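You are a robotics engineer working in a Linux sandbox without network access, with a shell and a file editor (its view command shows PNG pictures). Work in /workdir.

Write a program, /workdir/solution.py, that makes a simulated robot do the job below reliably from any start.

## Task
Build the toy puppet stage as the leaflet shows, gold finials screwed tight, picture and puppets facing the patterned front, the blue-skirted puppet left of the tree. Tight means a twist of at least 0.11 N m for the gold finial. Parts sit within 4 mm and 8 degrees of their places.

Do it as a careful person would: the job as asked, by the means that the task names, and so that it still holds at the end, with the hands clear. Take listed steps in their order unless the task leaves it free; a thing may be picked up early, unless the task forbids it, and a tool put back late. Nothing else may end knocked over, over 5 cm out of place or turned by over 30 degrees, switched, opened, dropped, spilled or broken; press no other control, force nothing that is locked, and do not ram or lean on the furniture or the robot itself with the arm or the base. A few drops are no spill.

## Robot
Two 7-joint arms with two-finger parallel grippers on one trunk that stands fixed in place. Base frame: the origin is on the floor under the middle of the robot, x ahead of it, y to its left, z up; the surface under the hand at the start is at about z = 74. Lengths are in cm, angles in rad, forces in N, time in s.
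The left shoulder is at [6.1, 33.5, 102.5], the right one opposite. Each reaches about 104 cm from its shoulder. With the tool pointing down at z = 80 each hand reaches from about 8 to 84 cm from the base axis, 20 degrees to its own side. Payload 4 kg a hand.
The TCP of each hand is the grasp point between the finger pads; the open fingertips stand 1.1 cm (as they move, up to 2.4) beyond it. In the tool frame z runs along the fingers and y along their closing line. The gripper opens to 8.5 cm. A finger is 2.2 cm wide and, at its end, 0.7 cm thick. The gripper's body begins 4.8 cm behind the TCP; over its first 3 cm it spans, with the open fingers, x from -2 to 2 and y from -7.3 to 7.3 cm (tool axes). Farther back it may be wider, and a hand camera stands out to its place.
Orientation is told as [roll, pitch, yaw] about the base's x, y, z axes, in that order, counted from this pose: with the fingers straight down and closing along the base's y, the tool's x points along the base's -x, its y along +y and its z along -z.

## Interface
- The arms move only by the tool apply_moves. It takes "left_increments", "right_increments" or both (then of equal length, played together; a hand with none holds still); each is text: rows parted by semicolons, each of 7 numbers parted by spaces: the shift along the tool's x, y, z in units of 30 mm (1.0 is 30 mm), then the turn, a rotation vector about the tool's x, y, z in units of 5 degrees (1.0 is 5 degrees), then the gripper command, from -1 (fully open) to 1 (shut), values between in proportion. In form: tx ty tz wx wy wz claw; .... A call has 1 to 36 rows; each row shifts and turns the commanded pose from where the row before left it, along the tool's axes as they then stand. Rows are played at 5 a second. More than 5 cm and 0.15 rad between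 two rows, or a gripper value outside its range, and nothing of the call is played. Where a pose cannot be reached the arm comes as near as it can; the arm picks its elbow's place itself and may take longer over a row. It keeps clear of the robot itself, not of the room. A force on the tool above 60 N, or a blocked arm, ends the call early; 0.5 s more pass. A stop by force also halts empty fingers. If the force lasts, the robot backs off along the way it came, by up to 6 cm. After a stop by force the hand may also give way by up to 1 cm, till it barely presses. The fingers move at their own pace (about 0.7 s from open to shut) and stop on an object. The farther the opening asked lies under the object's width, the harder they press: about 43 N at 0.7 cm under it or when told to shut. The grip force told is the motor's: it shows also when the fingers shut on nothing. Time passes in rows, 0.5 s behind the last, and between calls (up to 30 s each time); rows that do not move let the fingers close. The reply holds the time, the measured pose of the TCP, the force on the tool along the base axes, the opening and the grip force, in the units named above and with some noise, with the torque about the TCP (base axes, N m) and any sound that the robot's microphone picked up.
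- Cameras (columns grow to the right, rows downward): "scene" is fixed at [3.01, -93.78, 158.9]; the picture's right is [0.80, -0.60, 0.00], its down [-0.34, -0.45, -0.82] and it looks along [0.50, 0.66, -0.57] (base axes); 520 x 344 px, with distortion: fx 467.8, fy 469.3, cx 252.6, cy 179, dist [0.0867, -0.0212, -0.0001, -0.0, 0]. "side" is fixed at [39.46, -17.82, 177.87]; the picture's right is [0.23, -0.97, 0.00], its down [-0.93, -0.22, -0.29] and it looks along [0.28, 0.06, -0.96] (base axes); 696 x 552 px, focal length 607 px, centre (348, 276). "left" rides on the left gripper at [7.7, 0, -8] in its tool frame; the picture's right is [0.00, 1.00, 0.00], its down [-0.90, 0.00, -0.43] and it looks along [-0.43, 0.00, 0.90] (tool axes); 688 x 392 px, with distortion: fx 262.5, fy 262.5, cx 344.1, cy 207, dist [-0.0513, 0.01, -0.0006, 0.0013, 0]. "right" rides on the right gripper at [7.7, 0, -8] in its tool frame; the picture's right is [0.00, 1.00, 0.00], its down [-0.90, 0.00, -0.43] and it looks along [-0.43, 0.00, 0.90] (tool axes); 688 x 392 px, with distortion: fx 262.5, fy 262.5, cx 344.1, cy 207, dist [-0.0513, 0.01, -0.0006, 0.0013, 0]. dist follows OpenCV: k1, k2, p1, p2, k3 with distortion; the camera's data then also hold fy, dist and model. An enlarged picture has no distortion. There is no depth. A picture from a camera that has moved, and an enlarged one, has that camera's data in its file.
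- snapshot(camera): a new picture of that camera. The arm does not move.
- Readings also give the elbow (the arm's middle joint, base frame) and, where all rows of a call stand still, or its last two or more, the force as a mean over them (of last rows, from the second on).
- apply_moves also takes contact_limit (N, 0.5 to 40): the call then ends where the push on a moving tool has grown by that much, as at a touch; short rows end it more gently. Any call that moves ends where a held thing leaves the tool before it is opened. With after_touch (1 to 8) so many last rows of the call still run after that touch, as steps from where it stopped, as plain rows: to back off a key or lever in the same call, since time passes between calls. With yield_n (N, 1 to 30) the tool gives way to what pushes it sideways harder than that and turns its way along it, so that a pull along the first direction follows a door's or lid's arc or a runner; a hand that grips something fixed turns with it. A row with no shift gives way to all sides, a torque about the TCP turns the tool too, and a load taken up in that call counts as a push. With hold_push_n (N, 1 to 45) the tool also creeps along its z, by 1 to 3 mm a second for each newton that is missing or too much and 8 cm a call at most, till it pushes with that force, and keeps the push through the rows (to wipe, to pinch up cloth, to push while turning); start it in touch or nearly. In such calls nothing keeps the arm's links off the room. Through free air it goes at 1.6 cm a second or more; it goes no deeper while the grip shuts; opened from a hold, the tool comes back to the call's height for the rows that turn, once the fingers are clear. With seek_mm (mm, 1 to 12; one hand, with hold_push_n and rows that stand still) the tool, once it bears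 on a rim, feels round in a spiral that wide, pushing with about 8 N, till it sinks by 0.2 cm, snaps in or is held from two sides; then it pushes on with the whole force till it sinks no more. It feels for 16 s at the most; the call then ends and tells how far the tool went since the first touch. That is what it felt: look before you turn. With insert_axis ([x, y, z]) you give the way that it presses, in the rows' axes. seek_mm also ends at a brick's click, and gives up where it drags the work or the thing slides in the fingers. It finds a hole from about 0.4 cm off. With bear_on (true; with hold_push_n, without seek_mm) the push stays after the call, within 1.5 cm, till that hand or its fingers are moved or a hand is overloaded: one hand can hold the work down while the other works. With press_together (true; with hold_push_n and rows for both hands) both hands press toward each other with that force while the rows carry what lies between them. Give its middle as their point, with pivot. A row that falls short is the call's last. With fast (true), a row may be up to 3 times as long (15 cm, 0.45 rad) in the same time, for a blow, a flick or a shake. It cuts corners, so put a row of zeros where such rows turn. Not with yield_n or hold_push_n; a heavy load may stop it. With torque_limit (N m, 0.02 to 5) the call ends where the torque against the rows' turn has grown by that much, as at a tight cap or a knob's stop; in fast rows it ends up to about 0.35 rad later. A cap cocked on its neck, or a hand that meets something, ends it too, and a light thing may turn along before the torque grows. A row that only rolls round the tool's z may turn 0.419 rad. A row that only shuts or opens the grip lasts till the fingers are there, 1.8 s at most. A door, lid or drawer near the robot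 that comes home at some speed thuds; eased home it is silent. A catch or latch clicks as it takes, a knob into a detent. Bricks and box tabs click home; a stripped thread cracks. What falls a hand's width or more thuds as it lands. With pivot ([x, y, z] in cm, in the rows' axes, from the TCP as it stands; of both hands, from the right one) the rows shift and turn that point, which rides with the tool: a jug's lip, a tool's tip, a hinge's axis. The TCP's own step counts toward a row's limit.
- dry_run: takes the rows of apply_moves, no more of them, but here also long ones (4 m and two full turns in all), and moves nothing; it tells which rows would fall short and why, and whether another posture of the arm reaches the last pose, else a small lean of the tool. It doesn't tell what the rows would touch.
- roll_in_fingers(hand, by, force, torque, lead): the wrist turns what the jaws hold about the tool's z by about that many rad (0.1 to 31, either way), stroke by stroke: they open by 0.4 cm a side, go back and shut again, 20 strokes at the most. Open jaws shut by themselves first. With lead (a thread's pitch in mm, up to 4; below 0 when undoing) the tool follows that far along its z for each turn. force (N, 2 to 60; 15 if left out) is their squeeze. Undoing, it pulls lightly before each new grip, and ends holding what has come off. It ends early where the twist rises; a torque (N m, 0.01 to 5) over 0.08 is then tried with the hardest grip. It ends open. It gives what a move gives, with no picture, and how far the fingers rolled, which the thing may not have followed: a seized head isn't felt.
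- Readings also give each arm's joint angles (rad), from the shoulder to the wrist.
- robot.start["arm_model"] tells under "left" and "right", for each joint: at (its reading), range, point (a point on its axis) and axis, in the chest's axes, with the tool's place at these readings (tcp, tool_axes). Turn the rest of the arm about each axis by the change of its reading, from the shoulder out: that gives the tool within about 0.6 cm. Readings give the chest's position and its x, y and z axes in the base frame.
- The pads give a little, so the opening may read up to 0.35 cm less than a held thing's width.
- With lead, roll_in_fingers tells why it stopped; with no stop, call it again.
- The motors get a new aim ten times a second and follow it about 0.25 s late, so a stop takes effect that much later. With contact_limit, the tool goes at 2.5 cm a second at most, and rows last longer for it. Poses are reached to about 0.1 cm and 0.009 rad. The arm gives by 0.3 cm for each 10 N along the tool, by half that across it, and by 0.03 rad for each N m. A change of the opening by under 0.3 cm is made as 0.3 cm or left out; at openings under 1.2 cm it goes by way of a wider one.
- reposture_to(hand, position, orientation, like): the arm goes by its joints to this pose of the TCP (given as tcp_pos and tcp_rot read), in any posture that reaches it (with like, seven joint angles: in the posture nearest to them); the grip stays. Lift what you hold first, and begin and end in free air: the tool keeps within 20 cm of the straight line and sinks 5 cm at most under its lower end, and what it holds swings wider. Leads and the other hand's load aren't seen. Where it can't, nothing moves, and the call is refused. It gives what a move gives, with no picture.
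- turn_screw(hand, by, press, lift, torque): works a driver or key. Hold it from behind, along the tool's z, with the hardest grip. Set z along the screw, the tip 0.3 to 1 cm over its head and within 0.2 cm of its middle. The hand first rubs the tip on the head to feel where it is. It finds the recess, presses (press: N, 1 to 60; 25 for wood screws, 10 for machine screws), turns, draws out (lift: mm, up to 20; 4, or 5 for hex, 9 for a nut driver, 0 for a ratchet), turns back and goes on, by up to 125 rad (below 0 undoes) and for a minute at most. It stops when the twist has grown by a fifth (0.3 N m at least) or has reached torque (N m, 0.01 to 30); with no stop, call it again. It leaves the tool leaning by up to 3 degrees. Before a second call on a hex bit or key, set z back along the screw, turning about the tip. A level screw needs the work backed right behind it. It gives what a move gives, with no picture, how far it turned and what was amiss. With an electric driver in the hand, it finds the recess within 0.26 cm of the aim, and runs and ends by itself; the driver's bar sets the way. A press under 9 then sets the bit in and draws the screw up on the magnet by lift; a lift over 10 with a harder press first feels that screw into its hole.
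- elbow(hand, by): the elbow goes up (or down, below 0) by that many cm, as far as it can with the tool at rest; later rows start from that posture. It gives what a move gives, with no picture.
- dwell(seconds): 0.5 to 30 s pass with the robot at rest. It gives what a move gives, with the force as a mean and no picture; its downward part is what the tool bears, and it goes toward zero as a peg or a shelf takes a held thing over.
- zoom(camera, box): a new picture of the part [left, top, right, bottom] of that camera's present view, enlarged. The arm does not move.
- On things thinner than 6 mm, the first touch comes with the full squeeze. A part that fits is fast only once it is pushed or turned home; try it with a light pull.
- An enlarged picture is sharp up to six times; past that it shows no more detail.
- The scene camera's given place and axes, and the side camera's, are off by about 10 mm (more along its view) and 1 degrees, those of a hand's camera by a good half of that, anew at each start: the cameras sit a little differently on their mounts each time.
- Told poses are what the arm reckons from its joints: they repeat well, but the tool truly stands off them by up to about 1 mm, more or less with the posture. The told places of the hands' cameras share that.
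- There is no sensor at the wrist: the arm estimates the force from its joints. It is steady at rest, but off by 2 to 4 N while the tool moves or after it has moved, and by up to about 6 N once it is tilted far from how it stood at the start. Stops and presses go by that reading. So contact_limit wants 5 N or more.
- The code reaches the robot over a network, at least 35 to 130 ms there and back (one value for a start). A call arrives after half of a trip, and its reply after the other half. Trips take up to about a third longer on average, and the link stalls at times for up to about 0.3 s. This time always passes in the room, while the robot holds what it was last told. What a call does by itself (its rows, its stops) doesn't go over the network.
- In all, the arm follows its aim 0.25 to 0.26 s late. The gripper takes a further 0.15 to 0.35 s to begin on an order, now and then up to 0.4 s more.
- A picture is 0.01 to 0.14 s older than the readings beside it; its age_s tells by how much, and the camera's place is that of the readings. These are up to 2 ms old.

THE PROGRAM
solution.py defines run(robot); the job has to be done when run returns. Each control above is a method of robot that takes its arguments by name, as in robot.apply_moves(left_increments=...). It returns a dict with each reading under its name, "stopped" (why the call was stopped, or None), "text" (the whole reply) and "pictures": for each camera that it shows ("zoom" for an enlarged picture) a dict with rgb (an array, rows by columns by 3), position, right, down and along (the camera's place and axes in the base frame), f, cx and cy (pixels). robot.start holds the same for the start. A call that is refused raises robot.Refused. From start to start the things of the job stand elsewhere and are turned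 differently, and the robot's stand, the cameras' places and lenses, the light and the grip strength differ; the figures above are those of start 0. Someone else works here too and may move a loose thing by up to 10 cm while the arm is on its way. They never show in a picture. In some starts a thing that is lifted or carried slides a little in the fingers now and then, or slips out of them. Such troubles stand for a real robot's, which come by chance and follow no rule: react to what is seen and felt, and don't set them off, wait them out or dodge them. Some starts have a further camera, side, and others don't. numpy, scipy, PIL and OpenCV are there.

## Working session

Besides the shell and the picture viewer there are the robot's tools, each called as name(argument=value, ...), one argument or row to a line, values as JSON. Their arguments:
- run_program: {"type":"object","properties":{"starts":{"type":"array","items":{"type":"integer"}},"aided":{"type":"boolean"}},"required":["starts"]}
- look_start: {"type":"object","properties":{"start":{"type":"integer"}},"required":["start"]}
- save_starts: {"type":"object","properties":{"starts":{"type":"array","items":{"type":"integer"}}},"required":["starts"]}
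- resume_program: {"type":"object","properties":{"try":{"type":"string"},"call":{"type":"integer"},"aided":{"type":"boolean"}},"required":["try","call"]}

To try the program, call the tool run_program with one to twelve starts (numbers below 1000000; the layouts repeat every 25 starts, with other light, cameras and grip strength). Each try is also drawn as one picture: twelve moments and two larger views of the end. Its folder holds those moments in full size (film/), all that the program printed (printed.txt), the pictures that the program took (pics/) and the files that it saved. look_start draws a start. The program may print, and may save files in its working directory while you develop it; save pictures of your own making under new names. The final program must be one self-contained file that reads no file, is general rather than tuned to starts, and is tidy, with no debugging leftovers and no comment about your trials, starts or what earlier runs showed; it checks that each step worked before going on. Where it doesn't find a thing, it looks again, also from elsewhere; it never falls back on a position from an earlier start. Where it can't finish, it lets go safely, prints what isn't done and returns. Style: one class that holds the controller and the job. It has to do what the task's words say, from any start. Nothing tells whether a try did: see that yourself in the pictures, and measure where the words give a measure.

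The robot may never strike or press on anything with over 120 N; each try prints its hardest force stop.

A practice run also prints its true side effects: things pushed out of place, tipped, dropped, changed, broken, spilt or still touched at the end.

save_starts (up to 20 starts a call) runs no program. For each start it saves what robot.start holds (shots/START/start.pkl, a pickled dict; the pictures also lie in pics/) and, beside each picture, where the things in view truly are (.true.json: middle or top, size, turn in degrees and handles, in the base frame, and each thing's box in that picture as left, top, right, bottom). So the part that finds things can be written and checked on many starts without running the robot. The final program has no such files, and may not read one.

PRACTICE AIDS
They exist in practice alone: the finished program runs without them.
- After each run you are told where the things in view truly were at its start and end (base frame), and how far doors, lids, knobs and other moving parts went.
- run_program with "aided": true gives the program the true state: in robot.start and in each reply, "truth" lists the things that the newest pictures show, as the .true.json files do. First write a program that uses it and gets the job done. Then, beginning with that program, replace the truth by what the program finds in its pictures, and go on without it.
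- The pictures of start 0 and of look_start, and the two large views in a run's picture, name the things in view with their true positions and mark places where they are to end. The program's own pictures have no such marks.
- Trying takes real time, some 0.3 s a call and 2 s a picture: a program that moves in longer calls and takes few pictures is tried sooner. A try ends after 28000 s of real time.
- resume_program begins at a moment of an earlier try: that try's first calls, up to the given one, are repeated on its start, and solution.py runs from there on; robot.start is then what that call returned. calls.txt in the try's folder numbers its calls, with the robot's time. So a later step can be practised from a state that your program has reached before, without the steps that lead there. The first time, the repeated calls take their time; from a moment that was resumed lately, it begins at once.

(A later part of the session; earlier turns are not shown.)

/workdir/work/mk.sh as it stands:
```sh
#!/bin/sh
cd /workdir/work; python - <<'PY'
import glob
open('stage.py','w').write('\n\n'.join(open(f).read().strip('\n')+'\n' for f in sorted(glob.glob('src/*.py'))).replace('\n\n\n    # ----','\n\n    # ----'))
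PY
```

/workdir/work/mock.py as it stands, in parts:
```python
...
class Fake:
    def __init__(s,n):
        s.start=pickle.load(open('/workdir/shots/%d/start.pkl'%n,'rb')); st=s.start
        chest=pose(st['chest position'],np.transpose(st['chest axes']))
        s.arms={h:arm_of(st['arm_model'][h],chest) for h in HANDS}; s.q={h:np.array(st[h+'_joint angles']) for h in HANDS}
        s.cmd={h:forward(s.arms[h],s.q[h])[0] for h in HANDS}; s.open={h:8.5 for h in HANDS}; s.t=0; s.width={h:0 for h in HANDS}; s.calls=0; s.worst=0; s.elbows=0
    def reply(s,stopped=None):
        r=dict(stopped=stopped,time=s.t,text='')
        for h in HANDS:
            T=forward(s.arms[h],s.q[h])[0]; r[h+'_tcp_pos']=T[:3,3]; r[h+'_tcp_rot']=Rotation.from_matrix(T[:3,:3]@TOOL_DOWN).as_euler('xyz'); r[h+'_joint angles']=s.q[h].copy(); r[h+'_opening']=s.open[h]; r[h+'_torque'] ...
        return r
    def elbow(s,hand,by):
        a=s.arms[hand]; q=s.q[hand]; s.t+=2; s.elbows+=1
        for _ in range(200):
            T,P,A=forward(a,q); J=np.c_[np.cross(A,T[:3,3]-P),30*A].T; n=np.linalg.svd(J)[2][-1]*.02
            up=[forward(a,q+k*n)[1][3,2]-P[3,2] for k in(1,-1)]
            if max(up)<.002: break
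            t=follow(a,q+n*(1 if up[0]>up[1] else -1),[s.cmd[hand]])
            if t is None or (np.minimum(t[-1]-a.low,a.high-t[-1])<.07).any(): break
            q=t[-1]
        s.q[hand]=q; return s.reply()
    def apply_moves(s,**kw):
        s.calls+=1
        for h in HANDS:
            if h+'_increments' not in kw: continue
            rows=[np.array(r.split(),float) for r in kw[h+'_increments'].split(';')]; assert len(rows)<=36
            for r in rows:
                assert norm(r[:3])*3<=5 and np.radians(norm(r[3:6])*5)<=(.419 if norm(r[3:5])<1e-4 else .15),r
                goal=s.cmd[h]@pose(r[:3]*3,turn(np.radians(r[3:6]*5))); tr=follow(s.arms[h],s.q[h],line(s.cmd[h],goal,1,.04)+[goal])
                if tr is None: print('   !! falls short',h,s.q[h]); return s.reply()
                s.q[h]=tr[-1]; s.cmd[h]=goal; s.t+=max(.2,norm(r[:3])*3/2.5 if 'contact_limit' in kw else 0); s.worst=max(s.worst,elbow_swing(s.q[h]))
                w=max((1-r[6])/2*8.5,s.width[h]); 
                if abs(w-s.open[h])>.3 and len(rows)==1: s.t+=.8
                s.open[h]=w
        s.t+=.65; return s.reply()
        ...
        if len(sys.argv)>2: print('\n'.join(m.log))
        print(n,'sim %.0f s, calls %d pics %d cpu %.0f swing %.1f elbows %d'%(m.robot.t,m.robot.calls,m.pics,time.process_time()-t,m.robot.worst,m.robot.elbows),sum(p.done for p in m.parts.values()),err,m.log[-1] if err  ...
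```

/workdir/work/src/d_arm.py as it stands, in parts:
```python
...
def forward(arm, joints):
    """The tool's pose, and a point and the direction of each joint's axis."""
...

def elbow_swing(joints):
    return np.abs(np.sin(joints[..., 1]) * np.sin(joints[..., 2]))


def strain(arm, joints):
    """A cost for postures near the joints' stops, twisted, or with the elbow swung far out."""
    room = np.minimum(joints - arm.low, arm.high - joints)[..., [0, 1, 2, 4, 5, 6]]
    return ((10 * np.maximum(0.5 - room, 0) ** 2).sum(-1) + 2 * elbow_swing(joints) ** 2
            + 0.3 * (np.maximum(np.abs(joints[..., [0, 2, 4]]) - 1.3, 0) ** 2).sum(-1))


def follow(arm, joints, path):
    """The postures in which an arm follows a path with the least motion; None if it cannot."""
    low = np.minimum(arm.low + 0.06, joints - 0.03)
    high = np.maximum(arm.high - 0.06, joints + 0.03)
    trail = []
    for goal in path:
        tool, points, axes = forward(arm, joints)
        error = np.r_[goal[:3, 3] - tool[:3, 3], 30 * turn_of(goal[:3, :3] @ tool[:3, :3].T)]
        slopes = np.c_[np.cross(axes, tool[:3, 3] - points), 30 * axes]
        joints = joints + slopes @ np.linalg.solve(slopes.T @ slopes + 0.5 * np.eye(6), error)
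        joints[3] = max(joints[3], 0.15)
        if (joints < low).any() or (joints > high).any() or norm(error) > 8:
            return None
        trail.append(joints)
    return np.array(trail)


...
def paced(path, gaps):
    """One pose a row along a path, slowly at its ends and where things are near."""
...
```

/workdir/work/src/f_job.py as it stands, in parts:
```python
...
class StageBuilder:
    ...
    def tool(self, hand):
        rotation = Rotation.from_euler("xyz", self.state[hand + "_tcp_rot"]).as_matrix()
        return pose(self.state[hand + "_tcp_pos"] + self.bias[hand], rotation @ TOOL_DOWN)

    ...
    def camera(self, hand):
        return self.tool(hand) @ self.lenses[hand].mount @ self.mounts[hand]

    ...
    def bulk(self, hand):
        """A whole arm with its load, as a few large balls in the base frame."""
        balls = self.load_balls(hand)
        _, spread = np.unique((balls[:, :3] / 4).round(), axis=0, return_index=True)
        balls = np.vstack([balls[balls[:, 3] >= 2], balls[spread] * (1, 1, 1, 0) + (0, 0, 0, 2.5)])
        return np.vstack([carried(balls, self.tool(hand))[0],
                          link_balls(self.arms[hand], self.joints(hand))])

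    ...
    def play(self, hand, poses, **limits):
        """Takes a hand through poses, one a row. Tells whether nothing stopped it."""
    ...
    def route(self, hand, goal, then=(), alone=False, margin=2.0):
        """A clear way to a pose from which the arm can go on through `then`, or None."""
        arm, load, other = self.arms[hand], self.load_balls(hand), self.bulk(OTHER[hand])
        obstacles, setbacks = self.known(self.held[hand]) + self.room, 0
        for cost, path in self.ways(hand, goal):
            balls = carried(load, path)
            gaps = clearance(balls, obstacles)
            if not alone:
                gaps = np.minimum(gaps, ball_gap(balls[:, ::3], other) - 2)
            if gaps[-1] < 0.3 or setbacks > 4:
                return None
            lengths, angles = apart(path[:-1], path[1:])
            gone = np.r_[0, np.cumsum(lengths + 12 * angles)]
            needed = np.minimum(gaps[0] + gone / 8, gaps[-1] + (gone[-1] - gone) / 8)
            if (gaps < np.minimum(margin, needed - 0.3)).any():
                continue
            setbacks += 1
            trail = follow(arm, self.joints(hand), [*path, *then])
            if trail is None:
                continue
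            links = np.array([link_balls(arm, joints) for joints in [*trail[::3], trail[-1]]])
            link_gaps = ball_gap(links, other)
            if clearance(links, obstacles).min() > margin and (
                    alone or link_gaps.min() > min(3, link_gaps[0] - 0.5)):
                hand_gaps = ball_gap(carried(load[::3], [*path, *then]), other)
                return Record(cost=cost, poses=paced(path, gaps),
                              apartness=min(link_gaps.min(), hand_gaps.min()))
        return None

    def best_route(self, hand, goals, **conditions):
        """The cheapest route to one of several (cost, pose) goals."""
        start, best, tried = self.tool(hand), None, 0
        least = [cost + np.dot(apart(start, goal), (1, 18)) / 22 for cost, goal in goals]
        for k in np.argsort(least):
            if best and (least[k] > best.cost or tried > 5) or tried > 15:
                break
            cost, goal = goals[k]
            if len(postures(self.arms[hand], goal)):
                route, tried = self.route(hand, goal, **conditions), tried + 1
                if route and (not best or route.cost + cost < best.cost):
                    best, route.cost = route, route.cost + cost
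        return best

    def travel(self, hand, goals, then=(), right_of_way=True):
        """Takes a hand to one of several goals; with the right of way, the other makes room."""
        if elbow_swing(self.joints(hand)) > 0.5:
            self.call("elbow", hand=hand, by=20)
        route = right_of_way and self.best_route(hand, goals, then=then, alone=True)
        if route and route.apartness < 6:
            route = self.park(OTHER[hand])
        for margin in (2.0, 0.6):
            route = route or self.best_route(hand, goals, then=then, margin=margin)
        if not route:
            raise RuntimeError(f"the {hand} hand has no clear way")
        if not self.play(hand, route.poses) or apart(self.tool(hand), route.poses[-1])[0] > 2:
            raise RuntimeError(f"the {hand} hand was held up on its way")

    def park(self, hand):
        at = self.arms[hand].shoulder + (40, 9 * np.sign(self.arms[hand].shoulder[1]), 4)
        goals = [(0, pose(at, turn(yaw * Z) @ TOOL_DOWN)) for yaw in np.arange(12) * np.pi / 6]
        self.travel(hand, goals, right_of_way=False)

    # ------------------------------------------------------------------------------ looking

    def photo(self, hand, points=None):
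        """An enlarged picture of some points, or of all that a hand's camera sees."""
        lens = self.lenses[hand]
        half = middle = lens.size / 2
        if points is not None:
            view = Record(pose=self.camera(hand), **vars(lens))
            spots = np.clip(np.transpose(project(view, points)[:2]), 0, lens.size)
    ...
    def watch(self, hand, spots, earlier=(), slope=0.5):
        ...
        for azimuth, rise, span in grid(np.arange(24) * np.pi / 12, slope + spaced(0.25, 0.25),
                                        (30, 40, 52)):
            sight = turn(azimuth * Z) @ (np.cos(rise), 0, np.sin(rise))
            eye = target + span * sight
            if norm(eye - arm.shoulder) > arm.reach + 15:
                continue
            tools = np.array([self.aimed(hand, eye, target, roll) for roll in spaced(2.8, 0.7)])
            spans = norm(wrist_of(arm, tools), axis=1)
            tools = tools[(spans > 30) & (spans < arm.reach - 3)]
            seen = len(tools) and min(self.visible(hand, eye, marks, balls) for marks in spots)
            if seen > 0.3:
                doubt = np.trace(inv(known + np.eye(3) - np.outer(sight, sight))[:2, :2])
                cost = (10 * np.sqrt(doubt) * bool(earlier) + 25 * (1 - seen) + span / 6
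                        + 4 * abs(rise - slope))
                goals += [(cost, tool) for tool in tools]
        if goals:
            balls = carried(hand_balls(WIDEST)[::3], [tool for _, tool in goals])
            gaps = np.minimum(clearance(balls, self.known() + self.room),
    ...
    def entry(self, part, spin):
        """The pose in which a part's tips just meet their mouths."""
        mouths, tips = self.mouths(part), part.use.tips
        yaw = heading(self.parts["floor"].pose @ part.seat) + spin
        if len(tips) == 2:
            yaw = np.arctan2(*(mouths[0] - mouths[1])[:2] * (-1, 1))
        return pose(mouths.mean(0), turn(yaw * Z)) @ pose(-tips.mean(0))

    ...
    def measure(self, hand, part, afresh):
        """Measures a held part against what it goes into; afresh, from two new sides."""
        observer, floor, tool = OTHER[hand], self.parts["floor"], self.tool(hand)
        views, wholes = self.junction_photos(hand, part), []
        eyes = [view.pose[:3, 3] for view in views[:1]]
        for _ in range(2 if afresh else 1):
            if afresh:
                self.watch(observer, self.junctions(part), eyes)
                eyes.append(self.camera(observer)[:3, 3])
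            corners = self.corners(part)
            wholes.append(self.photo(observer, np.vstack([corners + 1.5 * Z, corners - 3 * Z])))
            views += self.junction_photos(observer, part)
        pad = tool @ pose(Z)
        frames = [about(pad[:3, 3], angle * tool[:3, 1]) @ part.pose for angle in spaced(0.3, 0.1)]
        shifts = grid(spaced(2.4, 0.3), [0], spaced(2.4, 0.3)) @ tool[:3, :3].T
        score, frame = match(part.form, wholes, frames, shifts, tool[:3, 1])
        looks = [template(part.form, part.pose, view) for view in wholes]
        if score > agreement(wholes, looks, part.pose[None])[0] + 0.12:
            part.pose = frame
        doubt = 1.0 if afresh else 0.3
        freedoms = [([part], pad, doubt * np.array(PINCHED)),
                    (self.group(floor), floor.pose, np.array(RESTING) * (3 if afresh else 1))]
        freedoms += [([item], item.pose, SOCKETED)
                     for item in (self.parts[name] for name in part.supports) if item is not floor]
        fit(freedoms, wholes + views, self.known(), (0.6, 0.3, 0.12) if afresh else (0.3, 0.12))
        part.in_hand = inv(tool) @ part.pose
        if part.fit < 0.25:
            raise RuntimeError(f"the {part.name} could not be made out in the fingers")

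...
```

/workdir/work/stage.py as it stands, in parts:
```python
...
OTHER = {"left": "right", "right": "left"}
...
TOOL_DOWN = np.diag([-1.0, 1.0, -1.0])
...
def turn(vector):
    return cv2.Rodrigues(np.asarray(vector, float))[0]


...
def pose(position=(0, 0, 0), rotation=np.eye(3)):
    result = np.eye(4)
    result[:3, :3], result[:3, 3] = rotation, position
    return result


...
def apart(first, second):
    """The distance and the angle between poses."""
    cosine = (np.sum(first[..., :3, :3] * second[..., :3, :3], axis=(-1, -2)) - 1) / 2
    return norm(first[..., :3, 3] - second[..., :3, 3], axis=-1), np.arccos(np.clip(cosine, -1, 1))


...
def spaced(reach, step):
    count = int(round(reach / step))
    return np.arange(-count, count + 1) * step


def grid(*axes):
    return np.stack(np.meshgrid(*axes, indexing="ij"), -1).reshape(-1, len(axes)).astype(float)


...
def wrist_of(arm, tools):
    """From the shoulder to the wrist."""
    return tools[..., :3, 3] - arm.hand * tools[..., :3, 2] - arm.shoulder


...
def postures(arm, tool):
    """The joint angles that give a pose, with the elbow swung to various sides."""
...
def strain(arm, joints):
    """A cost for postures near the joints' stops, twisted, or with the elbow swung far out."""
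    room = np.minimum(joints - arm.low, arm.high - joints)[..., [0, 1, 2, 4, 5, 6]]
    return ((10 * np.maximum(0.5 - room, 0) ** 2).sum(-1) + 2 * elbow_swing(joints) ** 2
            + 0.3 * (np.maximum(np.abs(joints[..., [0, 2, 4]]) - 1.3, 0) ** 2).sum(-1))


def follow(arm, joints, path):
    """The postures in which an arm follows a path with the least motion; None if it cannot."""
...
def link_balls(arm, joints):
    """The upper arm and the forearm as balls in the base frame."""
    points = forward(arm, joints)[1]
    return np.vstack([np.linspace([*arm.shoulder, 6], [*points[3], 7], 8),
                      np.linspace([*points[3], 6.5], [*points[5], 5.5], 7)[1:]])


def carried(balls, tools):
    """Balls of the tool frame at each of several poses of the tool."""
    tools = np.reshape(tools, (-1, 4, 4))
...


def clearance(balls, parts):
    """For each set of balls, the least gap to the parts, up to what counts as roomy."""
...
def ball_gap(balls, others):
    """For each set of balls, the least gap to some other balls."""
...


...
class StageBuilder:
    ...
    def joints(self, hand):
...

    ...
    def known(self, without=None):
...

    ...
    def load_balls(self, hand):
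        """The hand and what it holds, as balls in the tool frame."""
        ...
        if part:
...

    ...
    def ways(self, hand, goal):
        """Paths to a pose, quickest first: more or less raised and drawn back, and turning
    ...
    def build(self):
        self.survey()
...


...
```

```bash
cd /workdir/work && export OMP_NUM_THREADS=1 OPENBLAS_NUM_THREADS=1 && python - <<'E'
p='src/f_job.py'; s=open(p).read()
old=s[s.index('    def best_route('):s.index('    def travel(')]
new='''    def best_route(self, hand, goals, alone=False, **conditions):
        """The cheapest route to one of several (cost, pose) goals."""
        arm, start, other = self.arms[hand], self.tool(hand), self.bulk(OTHER[hand])
        least = [cost + np.dot(apart(start, goal), (1, 18)) / 22 for cost, goal in goals]
        best, tried = None, 0
        for k in np.argsort(least):
            if best and (least[k] > best.cost or tried > 5) or tried > 40:
                break
            cost, goal = goals[k]
            ends = postures(arm, goal)
            if len(ends) and (alone or ball_gap(
                    link_balls(arm, ends[strain(arm, ends).argmin()]), other) > 4):
                route, tried = self.route(hand, goal, alone=alone, **conditions), tried + 1
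                if route and (not best or route.cost + cost < best.cost):
                    best, route.cost = route, route.cost + cost
        return best

'''
s=s.replace(old,new)
open(p,'w').write(s)
E
sh mk.sh && python mock.py "[0]" v
```

```text
right post    left  cost  0.0 at [-0.5  0.  10. ] z [ 0.71 -0.   -0.71] cam [-0.7  0.  -0.7]  0.0s
      watch right az  -90 el 29 d 30 seen [0.78] own 1  4.5s cpu 0.4
      watch right az  -90 el 29 d 30 seen [0.78] own 2  1.1s cpu 0.3
left post     left  cost  0.0 at [ 0.5  0.  10. ] z [ 0.71 -0.   -0.71] cam [ 0.7 -0.   0.7]  0.0s
      watch right az -120 el 14 d 30 seen [0.83] own 0  3.1s cpu 0.6
      watch right az  -75 el 43 d 30 seen [0.78] own 1  3.1s cpu 0.3
backdrop      right cost  3.9 at [ 0.   1.2 12.6] z [ 0.    0.5  -0.87] cam [0.  0.9 0.5]  0.1s
      watch left az  180 el 14 d 30 seen [0.83, 0.83] own 1  3.8s cpu 0.7
      watch left az  180 el 14 d 30 seen [0.83, 0.83] own 2  1.0s cpu 0.4
gable         right cost  1.9 at [ 0.  -0.3  4.6] z [ 0.    0.34 -0.94] cam [0.  0.9 0.3]  0.0s
      watch left az  150 el 29 d 30 seen [0.83, 0.83] own 0  4.0s cpu 0.5
      watch left az -165 el 14 d 30 seen [0.83, 0.83] own 1  3.0s cpu 0.4
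right finial  right cost  2.9 at [-0.4  0.   3. ] z [ 0.    0.26 -0.97] cam [-0.  -1.  -0.3]  0.4s
      watch left az   90 el 29 d 30 seen [0.78] own 1  5.6s cpu 0.4
      watch left az   90 el 29 d 30 seen [0.78] own 2  1.0s cpu 0.3
left finial   left  cost  3.9 at [0.9 0.  3. ] z [ 0.25 -0.43 -0.87] cam [ 0.4 -0.8  0.5]  1.1s
0 sim 284 s, calls 107 pics 87 cpu 10 swing 0.8 elbows 3 5 RuntimeError('the left hand has no clear way') travel<install<build<<module> left finial   left  cost  3.9 at [0.9 0.  3. ] z [ 0.25 -0.43 -0.87] cam [ 0.4 -0.8  0.5]  1.1s
```

```bash
cd /workdir/work && export OMP_NUM_THREADS=1 OPENBLAS_NUM_THREADS=1 && cat > t.py <<'E'
from mock import *
class D(Mock):
    def travel(s,hand,goals,*a,**k):
        try: return super().travel(hand,goals,*a,**k)
        except RuntimeError:
            arm=s.arms[hand]; start=s.tool(hand); print(hand,len(goals),'q',s.joints(hand),'at',start[:3,3],start[:3,2],start[:3,0],'limits',arm.high)
            least=[cost + np.dot(apart(start, goal), (1, 18)) / 22 for cost, goal in goals]
            for k in np.argsort(least)[:8]:
                g=goals[k][1]; P=postures(arm,g)
                print('%.1f'%least[k],g[:3,3],g[:3,2],g[:3,0],'span %.1f'%norm(wrist_of(arm,g)),len(P),len(list(s.ways(hand,g))) if len(P) else '', bool(s.route(hand,g)) if len(P) else '', bool(s.route(hand,g,alone=True)) if len(P) else '')
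                if len(goals)==1 and len(P):
                    print(P[np.argsort(strain(arm,P))[:4]]); print('end gap',clearance(carried(s.load_balls(hand),g),s.known(s.held[hand])+s.room))
                    for c,path in list(s.ways(hand,g))[:10]:
                        tr=follow(arm,s.joints(hand),path); print('   %.1f'%c,len(path),clearance(carried(s.load_balls(hand),path),s.known(s.held[hand])+s.room).min().round(2),None if tr is None else (tr[-1], clearance(np.array([link_balls(arm,q) for q in tr]),s.known(s.held[hand])+s.room).min()))
            raise
m=D(int(sys.argv[1]))
try: m.build()
except RuntimeError as e: print(e,m.log[-1])
E
python t.py 0
```

```text
left 1 q [ 2.588 -0.961  2.643  1.526 -0.085  0.951  2.058] at [55.105 29.989 78.48 ] [-0.112 -0.487 -0.866] [-0.195 -0.844  0.5  ] limits [3.054 2.199 3.054 2.531 3.054 2.042 3.054]
2.3 [ 73.277   1.541 100.18 ] [ 0.179 -0.467 -0.866] [ 0.31  -0.809  0.5  ] span 68.6 45 0 False False
[[ 0.269  0.889  0.     0.746 -0.444  1.211  1.032]
 [ 0.329  0.893  0.18   0.746 -0.6    1.243  1.089]
 [ 0.209  0.893 -0.18   0.746 -0.285  1.189  0.969]
 [ 0.386  0.906  0.358  0.746 -0.752  1.282  1.14 ]]
end gap [3.279]
the left hand has no clear way left finial   left  cost  3.9 at [0.9 0.  3. ] z [ 0.25 -0.43 -0.87] cam [ 0.4 -0.8  0.5]  1.2s
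```

```bash
cd /workdir/work && export OMP_NUM_THREADS=1 OPENBLAS_NUM_THREADS=1 && cat > t2.py <<'E'
from mock import *
class D(Mock):
    def call(s,c,**k):
        r=super().call(c,**k)
        if c=='elbow': print('   elbow',k['hand'],s.joints(k['hand']))
        return r
    def travel(s,hand,goals,*a,**k):
        t=s.robot.t; super().travel(hand,goals,*a,**k); T=s.tool(hand)
        print('%-5s %-10s %4.1fs'%(hand,traceback.extract_stack()[-2].name,s.robot.t-t),s.joints(hand).round(1),T[:3,3].round(),T[:3,2].round(1),T[:3,0].round(1),'span %.0f strain %.1f'%(norm(wrist_of(s.arms[hand],T)),strain(s.arms[hand],s.joints(hand))))
m=D(int(sys.argv[1]))
try: m.build()
except RuntimeError as e: print(e,m.log[-1])
E
python t2.py 0
```

```text
left  overlook    1.6s [ 0.1  0.2 -0.5  1.4  0.2  1.4  2.5] [ 48.  15. 114.] [ 0.3 -0.  -1. ] [-1.  -0.  -0.3] span 56 strain 0.0
right overlook   10.1s [-0.3  0.  -0.5  1.6  0.2  1.3 -2.9] [ 47. -33. 114.] [ 0.3 -0.1 -0.9] [-0.9 -0.4 -0.2] span 52 strain 1.1
left  calibrate   2.4s [ 0.1  0.7 -0.5  1.1 -0.   1.2  2.3] [ 61.   1. 105.] [ 0.1 -0.4 -0.9] [-0.9 -0.4  0.1] span 63 strain 0.2
left  calibrate   5.0s [ 1.5  0.6  0.6  1.5  0.4  0.7 -1.3] [ 49. -11. 101.] [ 0.7  0.  -0.7] [0.7 0.  0.7] span 54 strain 0.2
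left  calibrate   3.0s [ 2.   0.4  1.2  1.9  0.2  0.5 -2.4] [ 43.  -3. 104.] [ 0.7 -0.1 -0.7] [0.2 1.  0.1] span 45 strain 0.5
left  park        3.4s [ 0.6  0.4  1.3  1.5 -0.4  1.5 -1.4] [ 46.  42. 106.] [-0.  0. -1.] [-0.5  0.9  0. ] span 54 strain 0.3
right calibrate   9.5s [-0.6  1.  -1.5  1.2  0.7  1.4  2.1] [ 61. -23. 105.] [ 0.1  0.4 -0.9] [-0.9  0.4  0.1] span 60 strain 1.3
   elbow right [-0.034  0.534  0.037  1.237 -0.475  1.317  2.885]
right calibrate   6.9s [ 1.9  0.5  1.6  2.1 -0.5  0.4 -0.1] [ 49. -11. 101.] [ 0.7  0.  -0.7] [ 0.7 -0.   0.7] span 38 strain 0.6
right calibrate   3.1s [ 2.2  0.5  2.2  2.3 -1.   0.5 -0.7] [ 43. -19. 104.] [ 0.7  0.1 -0.7] [ 0.2 -1.   0.1] span 31 strain 0.8
right park        2.5s [ 0.6  0.4  1.3  1.5 -0.4  1.5 -0.9] [ 46. -42. 106.] [-0. -0. -1.] [ 0. -1.  0.] span 54 strain 0.3
left  overlook    9.1s [0.7 0.1 0.2 1.4 0.1 1.3 2.7] [ 48.  15. 114.] [ 0.3 -0.  -1. ] [-1.  -0.  -0.3] span 56 strain 0.1
right overlook    3.5s [ 1.1  0.6  2.   1.6 -0.8  1.6 -2.3] [ 48. -35. 114.] [ 0.3 -0.  -1. ] [-1.   0.  -0.3] span 53 strain 0.8
left  pick        2.9s [0.6 0.7 0.4 1.6 0.2 0.2 2.4] [76. 16. 93.] [ 0.7  0.  -0.7] [-0.7 -0.  -0.7] span 53 strain 0.2
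   elbow right [ 1.137  0.051  1.289  1.565 -0.091  1.293 -2.984]
right park        3.9s [ 0.6  0.4  1.2  1.5 -0.4  1.5 -2.5] [ 46. -42. 106.] [ 0.  0. -1.] [-1. -0. -0.] span 54 strain 0.3
left  install     7.3s [1.  1.1 0.4 0.8 0.2 0.7 2.2] [ 69. -24.  91.] [ 0.7 -0.1 -0.7] [-0.7  0.1 -0.7] span 69 strain 0.3
right watch       4.5s [-0.3  1.   0.4  1.1 -1.1  1.6 -0.1] [ 66. -40.  92.] [ 0.2  0.7 -0.6] [ 0.6 -0.6 -0.5] span 63 strain 0.2
right watch       1.1s [-0.3  1.   0.4  1.1 -1.1  1.6 -0.1] [ 66. -40.  92.] [ 0.2  0.7 -0.6] [ 0.6 -0.6 -0.5] span 63 strain 0.2
left  pick        5.9s [ 0.5  0.7  0.5  1.7 -1.1  0.1  0.8] [75. 26. 93.] [ 0.7  0.  -0.7] [0.7 0.  0.7] span 49 strain 0.2
left  install     3.3s [ 1.   0.9  0.8  1.5 -0.9  0.3  0.3] [73.  1. 91.] [ 0.7 -0.1 -0.7] [ 0.7 -0.1  0.7] span 55 strain 0.6
right watch       3.1s [ 0.   0.8  0.1  2.1 -2.1  1.1  0.5] [ 61. -14.  88.] [ 0.6  0.7 -0.4] [ 0.3 -0.7 -0.6] span 37 strain 0.2
right watch       3.1s [ 0.1  1.   0.3  0.7 -0.9  1.5 -0.6] [ 73. -12.  96.] [ 0.   0.6 -0.8] [ 0.8 -0.5 -0.4] span 69 strain 0.1
right pick        4.6s [-0.5  1.2  0.1  0.3 -0.6  1.9  1.8] [ 71. -50.  97.] [ 0.1  0.5 -0.9] [0.2 0.9 0.5] span 73 strain 1.0
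left  park        3.4s [ 0.5  0.3  1.   1.5 -0.3  1.4  1.1] [ 46.  42. 106.] [ 0.  0. -1.] [ 0.9 -0.5  0. ] span 54 strain 0.2
right install     8.1s [ 0.1  0.8  0.   0.8 -0.5  1.4  1.4] [ 68. -10. 105.] [ 0.1  0.5 -0.9] [0.1 0.9 0.5] span 67 strain 0.0
left  watch       3.8s [ 1.5  0.9  0.4  2.2  2.2  1.2 -2.2] [49. -7. 95.] [ 1.  -0.2 -0.1] [-0.1 -0.8  0.5] span 35 strain 0.4
left  watch       1.0s [ 1.5  0.9  0.4  2.2  2.2  1.2 -2.2] [49. -7. 95.] [ 1.  -0.2 -0.1] [-0.1 -0.8  0.5] span 35 strain 0.4
left  park        3.8s [ 0.5  0.3  1.1  1.5 -0.3  1.4  1.1] [ 46.  42. 106.] [ 0. -0. -1.] [ 0.9 -0.5  0. ] span 54 strain 0.2
right pick        6.1s [ 0.3  0.6  0.   1.6 -0.5  0.8  1.4] [54. -8. 87.] [ 0.1  0.3 -0.9] [0.1 0.9 0.3] span 51 strain 0.0
right install     2.6s [ 0.2  0.9  0.1  0.6 -0.4  1.6  1.3] [ 72. -12. 102.] [ 0.1  0.3 -0.9] [0.1 0.9 0.3] span 71 strain 0.0
left  watch       4.0s [ 1.   0.5  0.9  2.2  0.8 -1.   0.2] [ 57.   2. 104.] [ 0.7 -0.7 -0.3] [-0.4 -0.7  0.6] span 35 strain 0.3
left  watch       3.0s [ 1.4  0.9  0.3  1.7 -1.5 -1.2  1.5] [ 51. -13.  99.] [ 1.   0.  -0.1] [ 0.1 -0.8  0.5] span 48 strain 0.1
left  park        4.2s [ 2.  -0.7  1.6  1.5  0.7  1.6  0.1] [ 46.  42. 106.] [-0.  0. -1.] [ 0.9 -0.5 -0. ] span 54 strain 0.9
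right pick        8.1s [0.9 1.  0.1 0.8 0.1 1.2 2. ] [57. 15. 86.] [ 0.3 -0.1 -1. ] [-0.9  0.2 -0.3] span 68 strain 0.0
right install     8.9s [ 0.3  0.9  0.9  0.8 -0.9  1.7 -1.5] [ 70. -24. 100.] [ 0.   0.3 -1. ] [-0.2 -1.  -0.3] span 68 strain 0.9
   elbow left [ 2.701 -0.242  2.935  1.524  0.05   1.38   0.754]
left  watch       5.6s [ 2.9 -0.8  2.4  1.5 -1.1  0.6  1.1] [ 65.  -5. 104.] [ 0.2 -0.9 -0.3] [0.8 0.  0.6] span 54 strain 2.7
left  watch       1.0s [ 2.9 -0.8  2.4  1.5 -1.1  0.6  1.1] [ 65.  -5. 104.] [ 0.2 -0.9 -0.3] [0.8 0.  0.6] span 54 strain 2.7
left  pick        3.6s [ 2.5 -0.9  2.6  1.4 -0.1  1.2  2.1] [56. 34. 85.] [-0.1 -0.5 -0.9] [-0.2 -0.8  0.5] span 57 strain 1.3
the left hand has no clear way left finial   left  cost  3.9 at [0.9 0.  3. ] z [ 0.25 -0.43 -0.87] cam [ 0.4 -0.8  0.5]  1.2s
```

```bash
cd /workdir/work && export OMP_NUM_THREADS=1 OPENBLAS_NUM_THREADS=1 && python - <<'E'
p='src/d_arm.py'; s=open(p).read()
old=s[s.index('def elbow_swing('):s.index('def follow(')]
new='''def strain(arm, joints):
    """A cost for postures near the joints' stops, twisted, or with the elbow swung out or back."""
    room = np.minimum(joints - arm.low, arm.high - joints)[..., [0, 1, 2, 4, 5, 6]]
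    twisted = np.maximum(np.abs(joints[..., [0, 2, 4]]) - (1.4, 1.0, 1.3), 0)
    return ((10 * np.maximum(0.5 - room, 0) ** 2).sum(-1) + twisted ** 2 @ (2, 2, 0.3)
            + 2 * (np.sin(joints[..., 1]) * np.sin(joints[..., 2])) ** 2
            + 8 * np.maximum(0.4 - joints[..., 1], 0) ** 2)


def easiest(arm, tool):
    """The posture of least strain for a pose, or None."""
    return min(postures(arm, tool), key=lambda joints: strain(arm, joints), default=None)


'''
s=s.replace(old,new)
s=s.replace('''    return min(postures(arm, tool), key=lambda joints: strain(arm, joints), default=None)
''','''    options = postures(arm, tool)
    return options[strain(arm, options).argmin()] if len(options) else None
''')
open(p,'w').write(s)

p='src/f_job.py'; s=open(p).read()
old=s[s.index('    def best_route('):s.index('    # ------------------------------------------------------------------------------ looking')]
new='''    def best_route(self, hand, goals, alone=False, **conditions):
        """The cheapest route to one of several (cost, pose) goals."""
        arm, start, other = self.arms[hand], self.tool(hand), self.bulk(OTHER[hand])
        least = [cost + np.dot(apart(start, goal), (1, 18)) / 22 for cost, goal in goals]
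        best, tried = None, 0
        for k in np.argsort(least):
            if best and (least[k] > best.cost or tried > 7) or tried > 30:
                break
            cost, goal = goals[k]
            end = easiest(arm, goal)
            if end is None or best and least[k] + 2 * strain(arm, end) > best.cost:
                continue
            if alone or ball_gap(link_balls(arm, end), other) > 4:
                route, tried = self.route(hand, goal, alone=alone, **conditions), tried + 1
                if route and (not best or route.cost + cost < best.cost):
                    best, route.cost = route, route.cost + cost
        return best

    def ease(self, hand):
        """Raises an elbow that has drifted out to one side."""
        arm, joints = self.arms[hand], self.joints(hand)
        options = postures(arm, self.tool(hand))
        options = np.vstack([joints, options[np.abs(options - joints).max(1) < 1.8]])
        best = options[strain(arm, options).argmin()]
        rise = forward(arm, best)[1][3, 2] - forward(arm, joints)[1][3, 2]
        if strain(arm, best) < strain(arm, joints) - 0.3 and rise > 1:
            self.call("elbow", hand=hand, by=float(rise))

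    def travel(self, hand, goals, then=(), right_of_way=True):
        """Takes a hand to one of several goals; with the right of way, the other makes room."""
        self.ease(hand)
        for margin, afresh in ((2.0, False), (0.6, False), (0.6, True)):
            if afresh:
                self.unwind(hand, goals)
            route = right_of_way and self.best_route(hand, goals, True, then=then, margin=margin)
            if route and route.apartness < 6:
                route = self.park(OTHER[hand])
            route = route or self.best_route(hand, goals, then=then, margin=margin)
            if route and (afresh or route.strain < 4):
                return self.drive(hand, route)
        raise RuntimeError(f"the {hand} hand has no clear way")

    def drive(self, hand, route):
        if not self.play(hand, route.poses) or apart(self.tool(hand), route.poses[-1])[0] > 2:
            raise RuntimeError(f"the {hand} hand was held up on its way")

    def park(self, hand):
        """Takes a hand up and out to its own side."""
        arm = self.arms[hand]
        wrist = arm.shoulder + (48, 12 * np.sign(arm.shoulder[1]), 34)
        goals = [(6 * tilt, pose(wrist, turn(yaw * Z) @ turn(tilt * X) @ turn(roll * Z) @ TOOL_DOWN)
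                  @ pose(arm.hand * Z))
                 for tilt, yaw, roll in np.vstack([grid([0], [0], spaced(3, 0.5)),
                                                   grid([0.7], spaced(3, 1), spaced(3, 1))])]
        self.ease(hand)
        route = self.best_route(hand, goals) or self.best_route(hand, goals, margin=0.6)
        if not route:
            raise RuntimeError(f"the {hand} hand has no clear way back")
        self.drive(hand, route)

    def unwind(self, hand, goals):
        """Parks a hand and there turns the joints into a fresh posture that suits its goal."""
        arm = self.arms[hand]
        ends = (easiest(arm, goal) for _, goal in sorted(goals, key=lambda entry: entry[0]))
        joints = next((end for end in ends if end is not None), None)
        if joints is None:
            raise RuntimeError(f"the {hand} hand cannot reach that far")
        self.park(hand)
        joints[:4] = easiest(arm, pose(arm.shoulder + (48, 0, 1), TOOL_DOWN))[:4] * (0, 1, 0, 1)
        tool = forward(arm, joints)[0]
        self.call("reposture_to", hand=hand, position=tool[:3, 3].tolist(), like=joints.tolist(),
                  orientation=Rotation.from_matrix(tool[:3, :3] @ TOOL_DOWN).as_euler("xyz").tolist())

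'''
s=s.replace(old,new)
s=s.replace('''                return Record(cost=cost, poses=paced(path, gaps),
''','''                return Record(cost=cost, poses=paced(path, gaps), strain=strain(arm, trail[-1]),
''')
s=s.replace('''                eyes.append(self.camera(observer)[:3, 3])
''','''                eyes = [self.camera(observer)[:3, 3]]
''')
s=s.replace('''            tools = tools[(spans > 30) & (spans < arm.reach - 3)]
''','''            tools = tools[(spans > 34) & (spans < arm.reach - 2)]
''')
open(p,'w').write(s)
p='mock.py'; s=open(p).read()
s=s.replace("; s.worst=max(s.worst,elbow_swing(s.q[h]))","; s.worst=max(s.worst,strain(s.arms[h],s.q[h]))")
s=s.replace('''        for _ in range(200):
            T,P,A=forward(a,q);''','''        z0=forward(a,q)[1][3,2]
        for _ in range(200):
            if forward(a,q)[1][3,2]>z0+by: break
            T,P,A=forward(a,q);''')
s=s.replace('''    def apply_moves(s''','''    def reposture_to(s,hand,position,orientation,like):
        s.t+=15; s.reps+=1; s.q[hand]=np.array(like); s.cmd[hand]=forward(s.arms[hand],s.q[hand])[0]; return s.reply()
    def apply_moves(s''').replace("s.elbows=0","s.elbows=0; s.reps=0").replace("swing %.1f elbows %d'","strain %.1f elbows %d reps %d'").replace("m.robot.elbows)","m.robot.elbows,m.robot.reps)")
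open(p,'w').write(s)
E
sh mk.sh && python t2.py 0
```

```text
left  overlook    1.6s [ 0.1  0.2 -0.5  1.4  0.2  1.4  2.5] [ 48.  15. 114.] [ 0.3 -0.  -1. ] [-1.  -0.  -0.3] span 56 strain 0.4
right overlook    2.5s [-0.9  0.1 -0.8  1.5 -0.1  1.3  2.9] [ 47. -37. 114.] [ 0.3  0.1 -0.9] [-0.9  0.4 -0.2] span 53 strain 2.3
left  calibrate   2.5s [ 0.1  0.7 -0.5  1.1 -0.   1.2  2.3] [ 61.   1. 105.] [ 0.1 -0.4 -0.9] [-0.9 -0.4  0.1] span 63 strain 0.2
left  calibrate   5.0s [ 1.5  0.6  0.6  1.5  0.4  0.7 -1.3] [ 49. -11. 101.] [ 0.7  0.  -0.7] [0.7 0.  0.7] span 54 strain 0.2
left  calibrate   4.2s [ 0.3  0.5 -1.2  1.8 -1.8 -1.2 -0.2] [ 43.  -3. 104.] [ 0.7 -0.1 -0.7] [0.2 1.  0.1] span 45 strain 0.5
right calibrate   2.4s [-0.4  0.6 -0.8  1.2  0.   1.2  2.5] [ 61. -23. 105.] [ 0.1  0.4 -0.9] [-0.9  0.4  0.1] span 60 strain 0.3
right calibrate   5.2s [ 0.9  0.2  0.1  2.1  1.   0.6 -1.6] [ 49. -11. 101.] [ 0.7  0.  -0.7] [ 0.7 -0.   0.7] span 38 strain 0.4
right calibrate   3.0s [ 0.8 -0.1  0.2  2.3  0.9  0.5 -2.7] [ 43. -19. 104.] [ 0.7  0.1 -0.7] [ 0.2 -1.   0.1] span 31 strain 2.6
left  overlook    2.9s [-0.3  0.3 -1.1  1.4 -2.7 -1.4 -0.8] [ 48.  15. 114.] [ 0.3 -0.  -1. ] [-1.  -0.  -0.3] span 56 strain 1.0
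   elbow right [-0.19   0.448  0.096  1.249 -0.042  1.447 -1.36 ]
right overlook    5.1s [ 0.2  0.   0.1  1.6  0.1  1.3 -2.9] [ 47. -33. 114.] [ 0.3 -0.1 -1. ] [-0.9 -0.3 -0.2] span 53 strain 2.5
left  pick        2.9s [ 0.1  0.8 -0.5  1.5 -1.7 -0.6 -1.6] [76. 16. 93.] [ 0.7  0.  -0.7] [-0.7 -0.  -0.7] span 53 strain 0.2
left  install     5.5s [ 0.7  1.2 -0.6  0.7 -1.8 -1.  -1.3] [ 69. -24.  91.] [ 0.7 -0.1 -0.7] [-0.7  0.1 -0.7] span 69 strain 0.6
right watch       3.9s [-0.7  1.  -0.4  1.1 -0.5  1.3 -0.4] [ 66. -40.  92.] [ 0.2  0.7 -0.6] [ 0.6 -0.6 -0.5] span 63 strain 0.2
right watch       4.1s [-1.   0.8 -0.4  2.2 -1.6  0.8 -0.9] [ 55. -36.  88.] [ 0.7  0.6 -0.4] [-0.7  0.3 -0.6] span 36 strain 0.2
left  pick        8.5s [-0.2  0.7 -0.6  1.7 -1.5 -0.5  1.5] [75. 26. 93.] [ 0.7  0.  -0.7] [0.7 0.  0.7] span 49 strain 0.3
   elbow left [ 0.075  0.816 -0.128  1.467 -1.889 -0.243  1.799]
left  install     5.3s [ 0.4  0.8 -0.2  1.5 -1.8 -0.4  1.6] [73.  1. 91.] [ 0.7 -0.1 -0.7] [ 0.7 -0.1  0.7] span 55 strain 0.1
right watch       4.1s [-0.4  1.  -0.4  1.9 -1.7  0.9 -2.4] [ 63. -16.  86.] [ 0.5  0.8 -0.3] [-0.6  0.6  0.6] span 44 strain 0.2
right watch      11.7s [ 1.   1.3 -0.3  1.1 -1.6 -1.6  2.5] [56. 11. 85.] [ 0.8 -0.5 -0.3] [ 0.5  0.9 -0.1] span 64 strain 0.3
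right pick        9.1s [-0.5  1.2  0.1  0.3  2.5 -1.9 -1.4] [ 71. -50.  97.] [ 0.1  0.5 -0.9] [0.2 0.9 0.5] span 73 strain 1.4
right install     4.6s [ 0.1  0.8  0.   0.8  2.6 -1.4 -1.8] [ 68. -10. 105.] [ 0.1  0.5 -0.9] [0.1 0.9 0.5] span 67 strain 0.6
left  watch       4.0s [ 0.9  0.9 -0.4  2.2  2.2  1.7 -1.9] [49. -7. 95.] [ 1.  -0.2 -0.1] [-0.1 -0.8  0.5] span 35 strain 0.6
   elbow left [ 1.176  0.869 -0.01   2.178  2.188  1.417 -2.061]
left  watch       6.2s [-0.3  0.9 -1.   0.6  0.   1.4 -0.4] [ 70.  11. 114.] [ 0.1 -0.7 -0.7] [1.  0.1 0.1] span 70 strain 0.9
right pick        2.2s [ 0.3  0.6  0.   1.6  2.7 -0.8 -1.7] [54. -8. 87.] [ 0.1  0.3 -0.9] [0.1 0.9 0.3] span 51 strain 0.7
right install     2.6s [ 0.2  0.9  0.1  0.6  2.7 -1.6 -1.9] [ 72. -12. 102.] [ 0.1  0.3 -0.9] [0.1 0.9 0.3] span 71 strain 0.9
   elbow left [-0.011  0.795 -0.024  0.669 -0.783  1.556 -0.071]
left  watch       5.0s [ 1.2  0.6  0.   2.  -1.2 -1.1  0.2] [ 52.  -8. 102.] [ 1.  -0.2 -0.2] [0.3 0.3 0.9] span 40 strain 0.0
left  watch       2.4s [-0.4  0.6 -0.7  1.9  1.5 -0.6 -1.6] [ 62.   6. 104.] [ 0.5 -0.8 -0.3] [0.8 0.2 0.6] span 44 strain 0.3
right pick       26.3s [ 0.8  1.  -0.2  0.8  0.4  1.2  1.9] [57. 15. 86.] [ 0.3 -0.1 -1. ] [-0.9  0.2 -0.3] span 68 strain 0.1
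right install     8.9s [ 0.2  0.9  0.6  0.8 -0.7  1.6 -1.5] [ 70. -24. 100.] [ 0.   0.3 -1. ] [-0.2 -1.  -0.3] span 68 strain 0.4
left  watch       3.8s [ 0.3  0.9  0.3  0.8 -1.2  1.4  0.7] [ 70.  -7. 109.] [ 0.  -0.8 -0.6] [ 0.8 -0.3  0.5] span 69 strain 0.1
left  watch       3.2s [ 0.9  0.5 -0.1  2.  -0.7 -0.7 -0.4] [ 53. -14. 104.] [ 0.8 -0.5 -0.3] [0.6 0.6 0.6] span 41 strain 0.0
left  pick        4.2s [-0.3  0.8 -0.1  1.4  2.7 -1.2 -0.8] [56. 34. 85.] [-0.1 -0.5 -0.9] [-0.2 -0.8  0.5] span 57 strain 0.8
left  install     3.2s [ 0.3  0.9  0.1  0.7  2.6 -1.2 -2.1] [ 73.   2. 100.] [ 0.2 -0.5 -0.9] [ 0.3 -0.8  0.5] span 69 strain 0.5
right watch       2.6s [ 0.   0.7  0.3  1.  -1.1  1.5 -0.7] [ 70. -15. 110.] [ 0.2  0.7 -0.6] [ 0.6 -0.6 -0.5] span 65 strain 0.1
right watch       5.0s [ 1.9  1.5  1.3  1.8 -2.4 -0.4  1.1] [53.  4. 97.] [ 1.  -0.2  0. ] [0.  0.3 0.9] span 46 strain 3.0
   elbow right [ 1.229  0.971  0.046  1.815 -1.395 -1.476  0.673]
left  pick       11.9s [ 0.7  0.7  0.5  1.6 -0.2  0.4  2.8] [67. 15. 88.] [ 0.5  0.  -0.9] [-0.9 -0.1 -0.5] span 51 strain 1.0
left  install     3.4s [ 1.1  1.1  0.6  1.  -0.2  0.8  2.5] [ 62. -19.  84.] [ 0.5 -0.1 -0.9] [-0.9  0.1 -0.5] span 65 strain 0.4
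   elbow right [-0.237  0.449  0.019  1.246 -0.008  1.446  1.896]
right watch       5.8s [-0.8  1.  -0.1  1.9 -1.2  1.2  1.9] [ 53. -37.  86.] [ 0.5  0.8 -0.3] [ 0.8 -0.2  0.6] span 44 strain 0.0
right watch       2.6s [-0.3  1.   0.1  0.8 -0.7  1.7  0.7] [ 65. -34.  93.] [-0.1  0.7 -0.7] [1.  0.2 0.1] span 68 strain 0.4
   elbow left [0.982 0.893 0.088 1.148 0.428 0.766 2.098]
left  pick        5.4s [ 0.1  0.8 -0.1  1.3  0.2  0.8  2.8] [69. 26. 88.] [ 0.3  0.  -1. ] [-1.  -0.1 -0.3] span 58 strain 0.6
left  install     3.0s [ 0.5  0.9 -0.1  1.1  0.3  0.9  2.6] [65. -1. 84.] [ 0.3 -0.  -1. ] [-1.   0.2 -0.3] span 62 strain 0.0
right watch       3.0s [-0.3  0.8 -0.   2.  -1.6  1.1  0.4] [ 57. -18.  88.] [ 0.4  0.8 -0.4] [ 0.5 -0.6 -0.6] span 40 strain 0.0
right watch       6.2s [ 1.7  1.2  0.6  1.9  1.4  0.8 -2.6] [45.  2. 84.] [ 1.  -0.2 -0.2] [0.3 0.3 0.9] span 43 strain 0.8
   elbow right [ 1.351  1.065  0.026  1.93   1.596  1.302 -2.685]
right pick       10.7s [-0.5  0.7 -0.8  1.8  0.6  0.9  0.7] [ 50. -33.  86.] [ 0. -0. -1.] [ 0.3  1.  -0. ] span 46 strain 0.4
   elbow right [ 0.021  0.671  0.022  1.883 -0.024  0.587  1.291]
right install     5.0s [ 0.4  0.9  0.   1.1 -0.   1.2  1. ] [ 64. -10.  86.] [ 0. -0. -1.] [ 0.2  1.  -0. ] span 64 strain 0.0
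left  watch       3.8s [ 1.1  0.6 -0.1  2.2  2.   0.9  0.4] [46. -6. 93.] [ 0.8 -0.2 -0.5] [-0.5  0.1 -0.9] span 35 strain 0.2
left  watch       4.2s [ 0.8  0.5 -0.4  2.1  1.9  0.9 -1.6] [47. -6. 95.] [ 0.8 -0.2 -0.6] [ 0.1 -0.8  0.5] span 37 strain 0.2
right pick        6.7s [-0.   0.7  0.   1.1 -0.   1.3  1.5] [ 64. -37.  94.] [ 0. -0. -1.] [ 0.2  1.  -0. ] span 62 strain 0.0
right install     3.0s [ 0.4  0.8  0.   1.  -0.   1.3  1.1] [ 64. -10.  92.] [ 0. -0. -1.] [ 0.2  1.  -0. ] span 65 strain 0.0
left  watch       4.0s [ 1.2  0.9 -0.3  1.8  1.7  1.4 -1.7] [ 44. -11.  91.] [ 0.9  0.  -0.3] [ 0.2 -0.8  0.6] span 45 strain 0.2
left  watch       4.2s [-0.3  1.4 -0.8  0.9  2.6 -1.4 -1.5] [67.  9. 89.] [-0.2 -1.  -0.2] [ 0.3 -0.3  0.9] span 67 strain 1.6
right pick        3.6s [-0.2  0.8  0.4  1.1 -0.3  1.3  0.3] [ 61. -53.  93.] [ 0. -0. -1.] [ 1.  -0.2  0. ] span 63 strain 0.1
right install     4.1s [ 0.6  0.9  0.4  0.7 -0.3  1.5 -0.5] [65. -5. 94.] [ 0. -0. -1.] [ 1.  -0.2  0. ] span 69 strain 0.2
   elbow left [-0.092  1.294  0.003  0.869  1.912 -1.648 -1.241]
left  watch       3.7s [-0.2  1.1  0.   1.4  1.8 -1.5 -0.9] [63. 15. 89.] [ 0.1 -1.  -0.2] [ 0.3 -0.2  0.9] span 56 strain 0.1
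left  watch       3.5s [ 1.2  1.  -0.3  1.8 -1.5 -1.5  0.7] [45. -8. 89.] [ 1.   0.2 -0.2] [ 0.3 -0.3  0.9] span 48 strain 0.1
   !! falls short left [ 0.325  0.104  0.046  2.305 -2.125  0.01   2.875]
the left hand was held up on its way red puppet    right cost  0.0 at [0.  0.  7.8] z [ 0.  0. -1.] cam [ 1. -0.  0.]  0.0s
```

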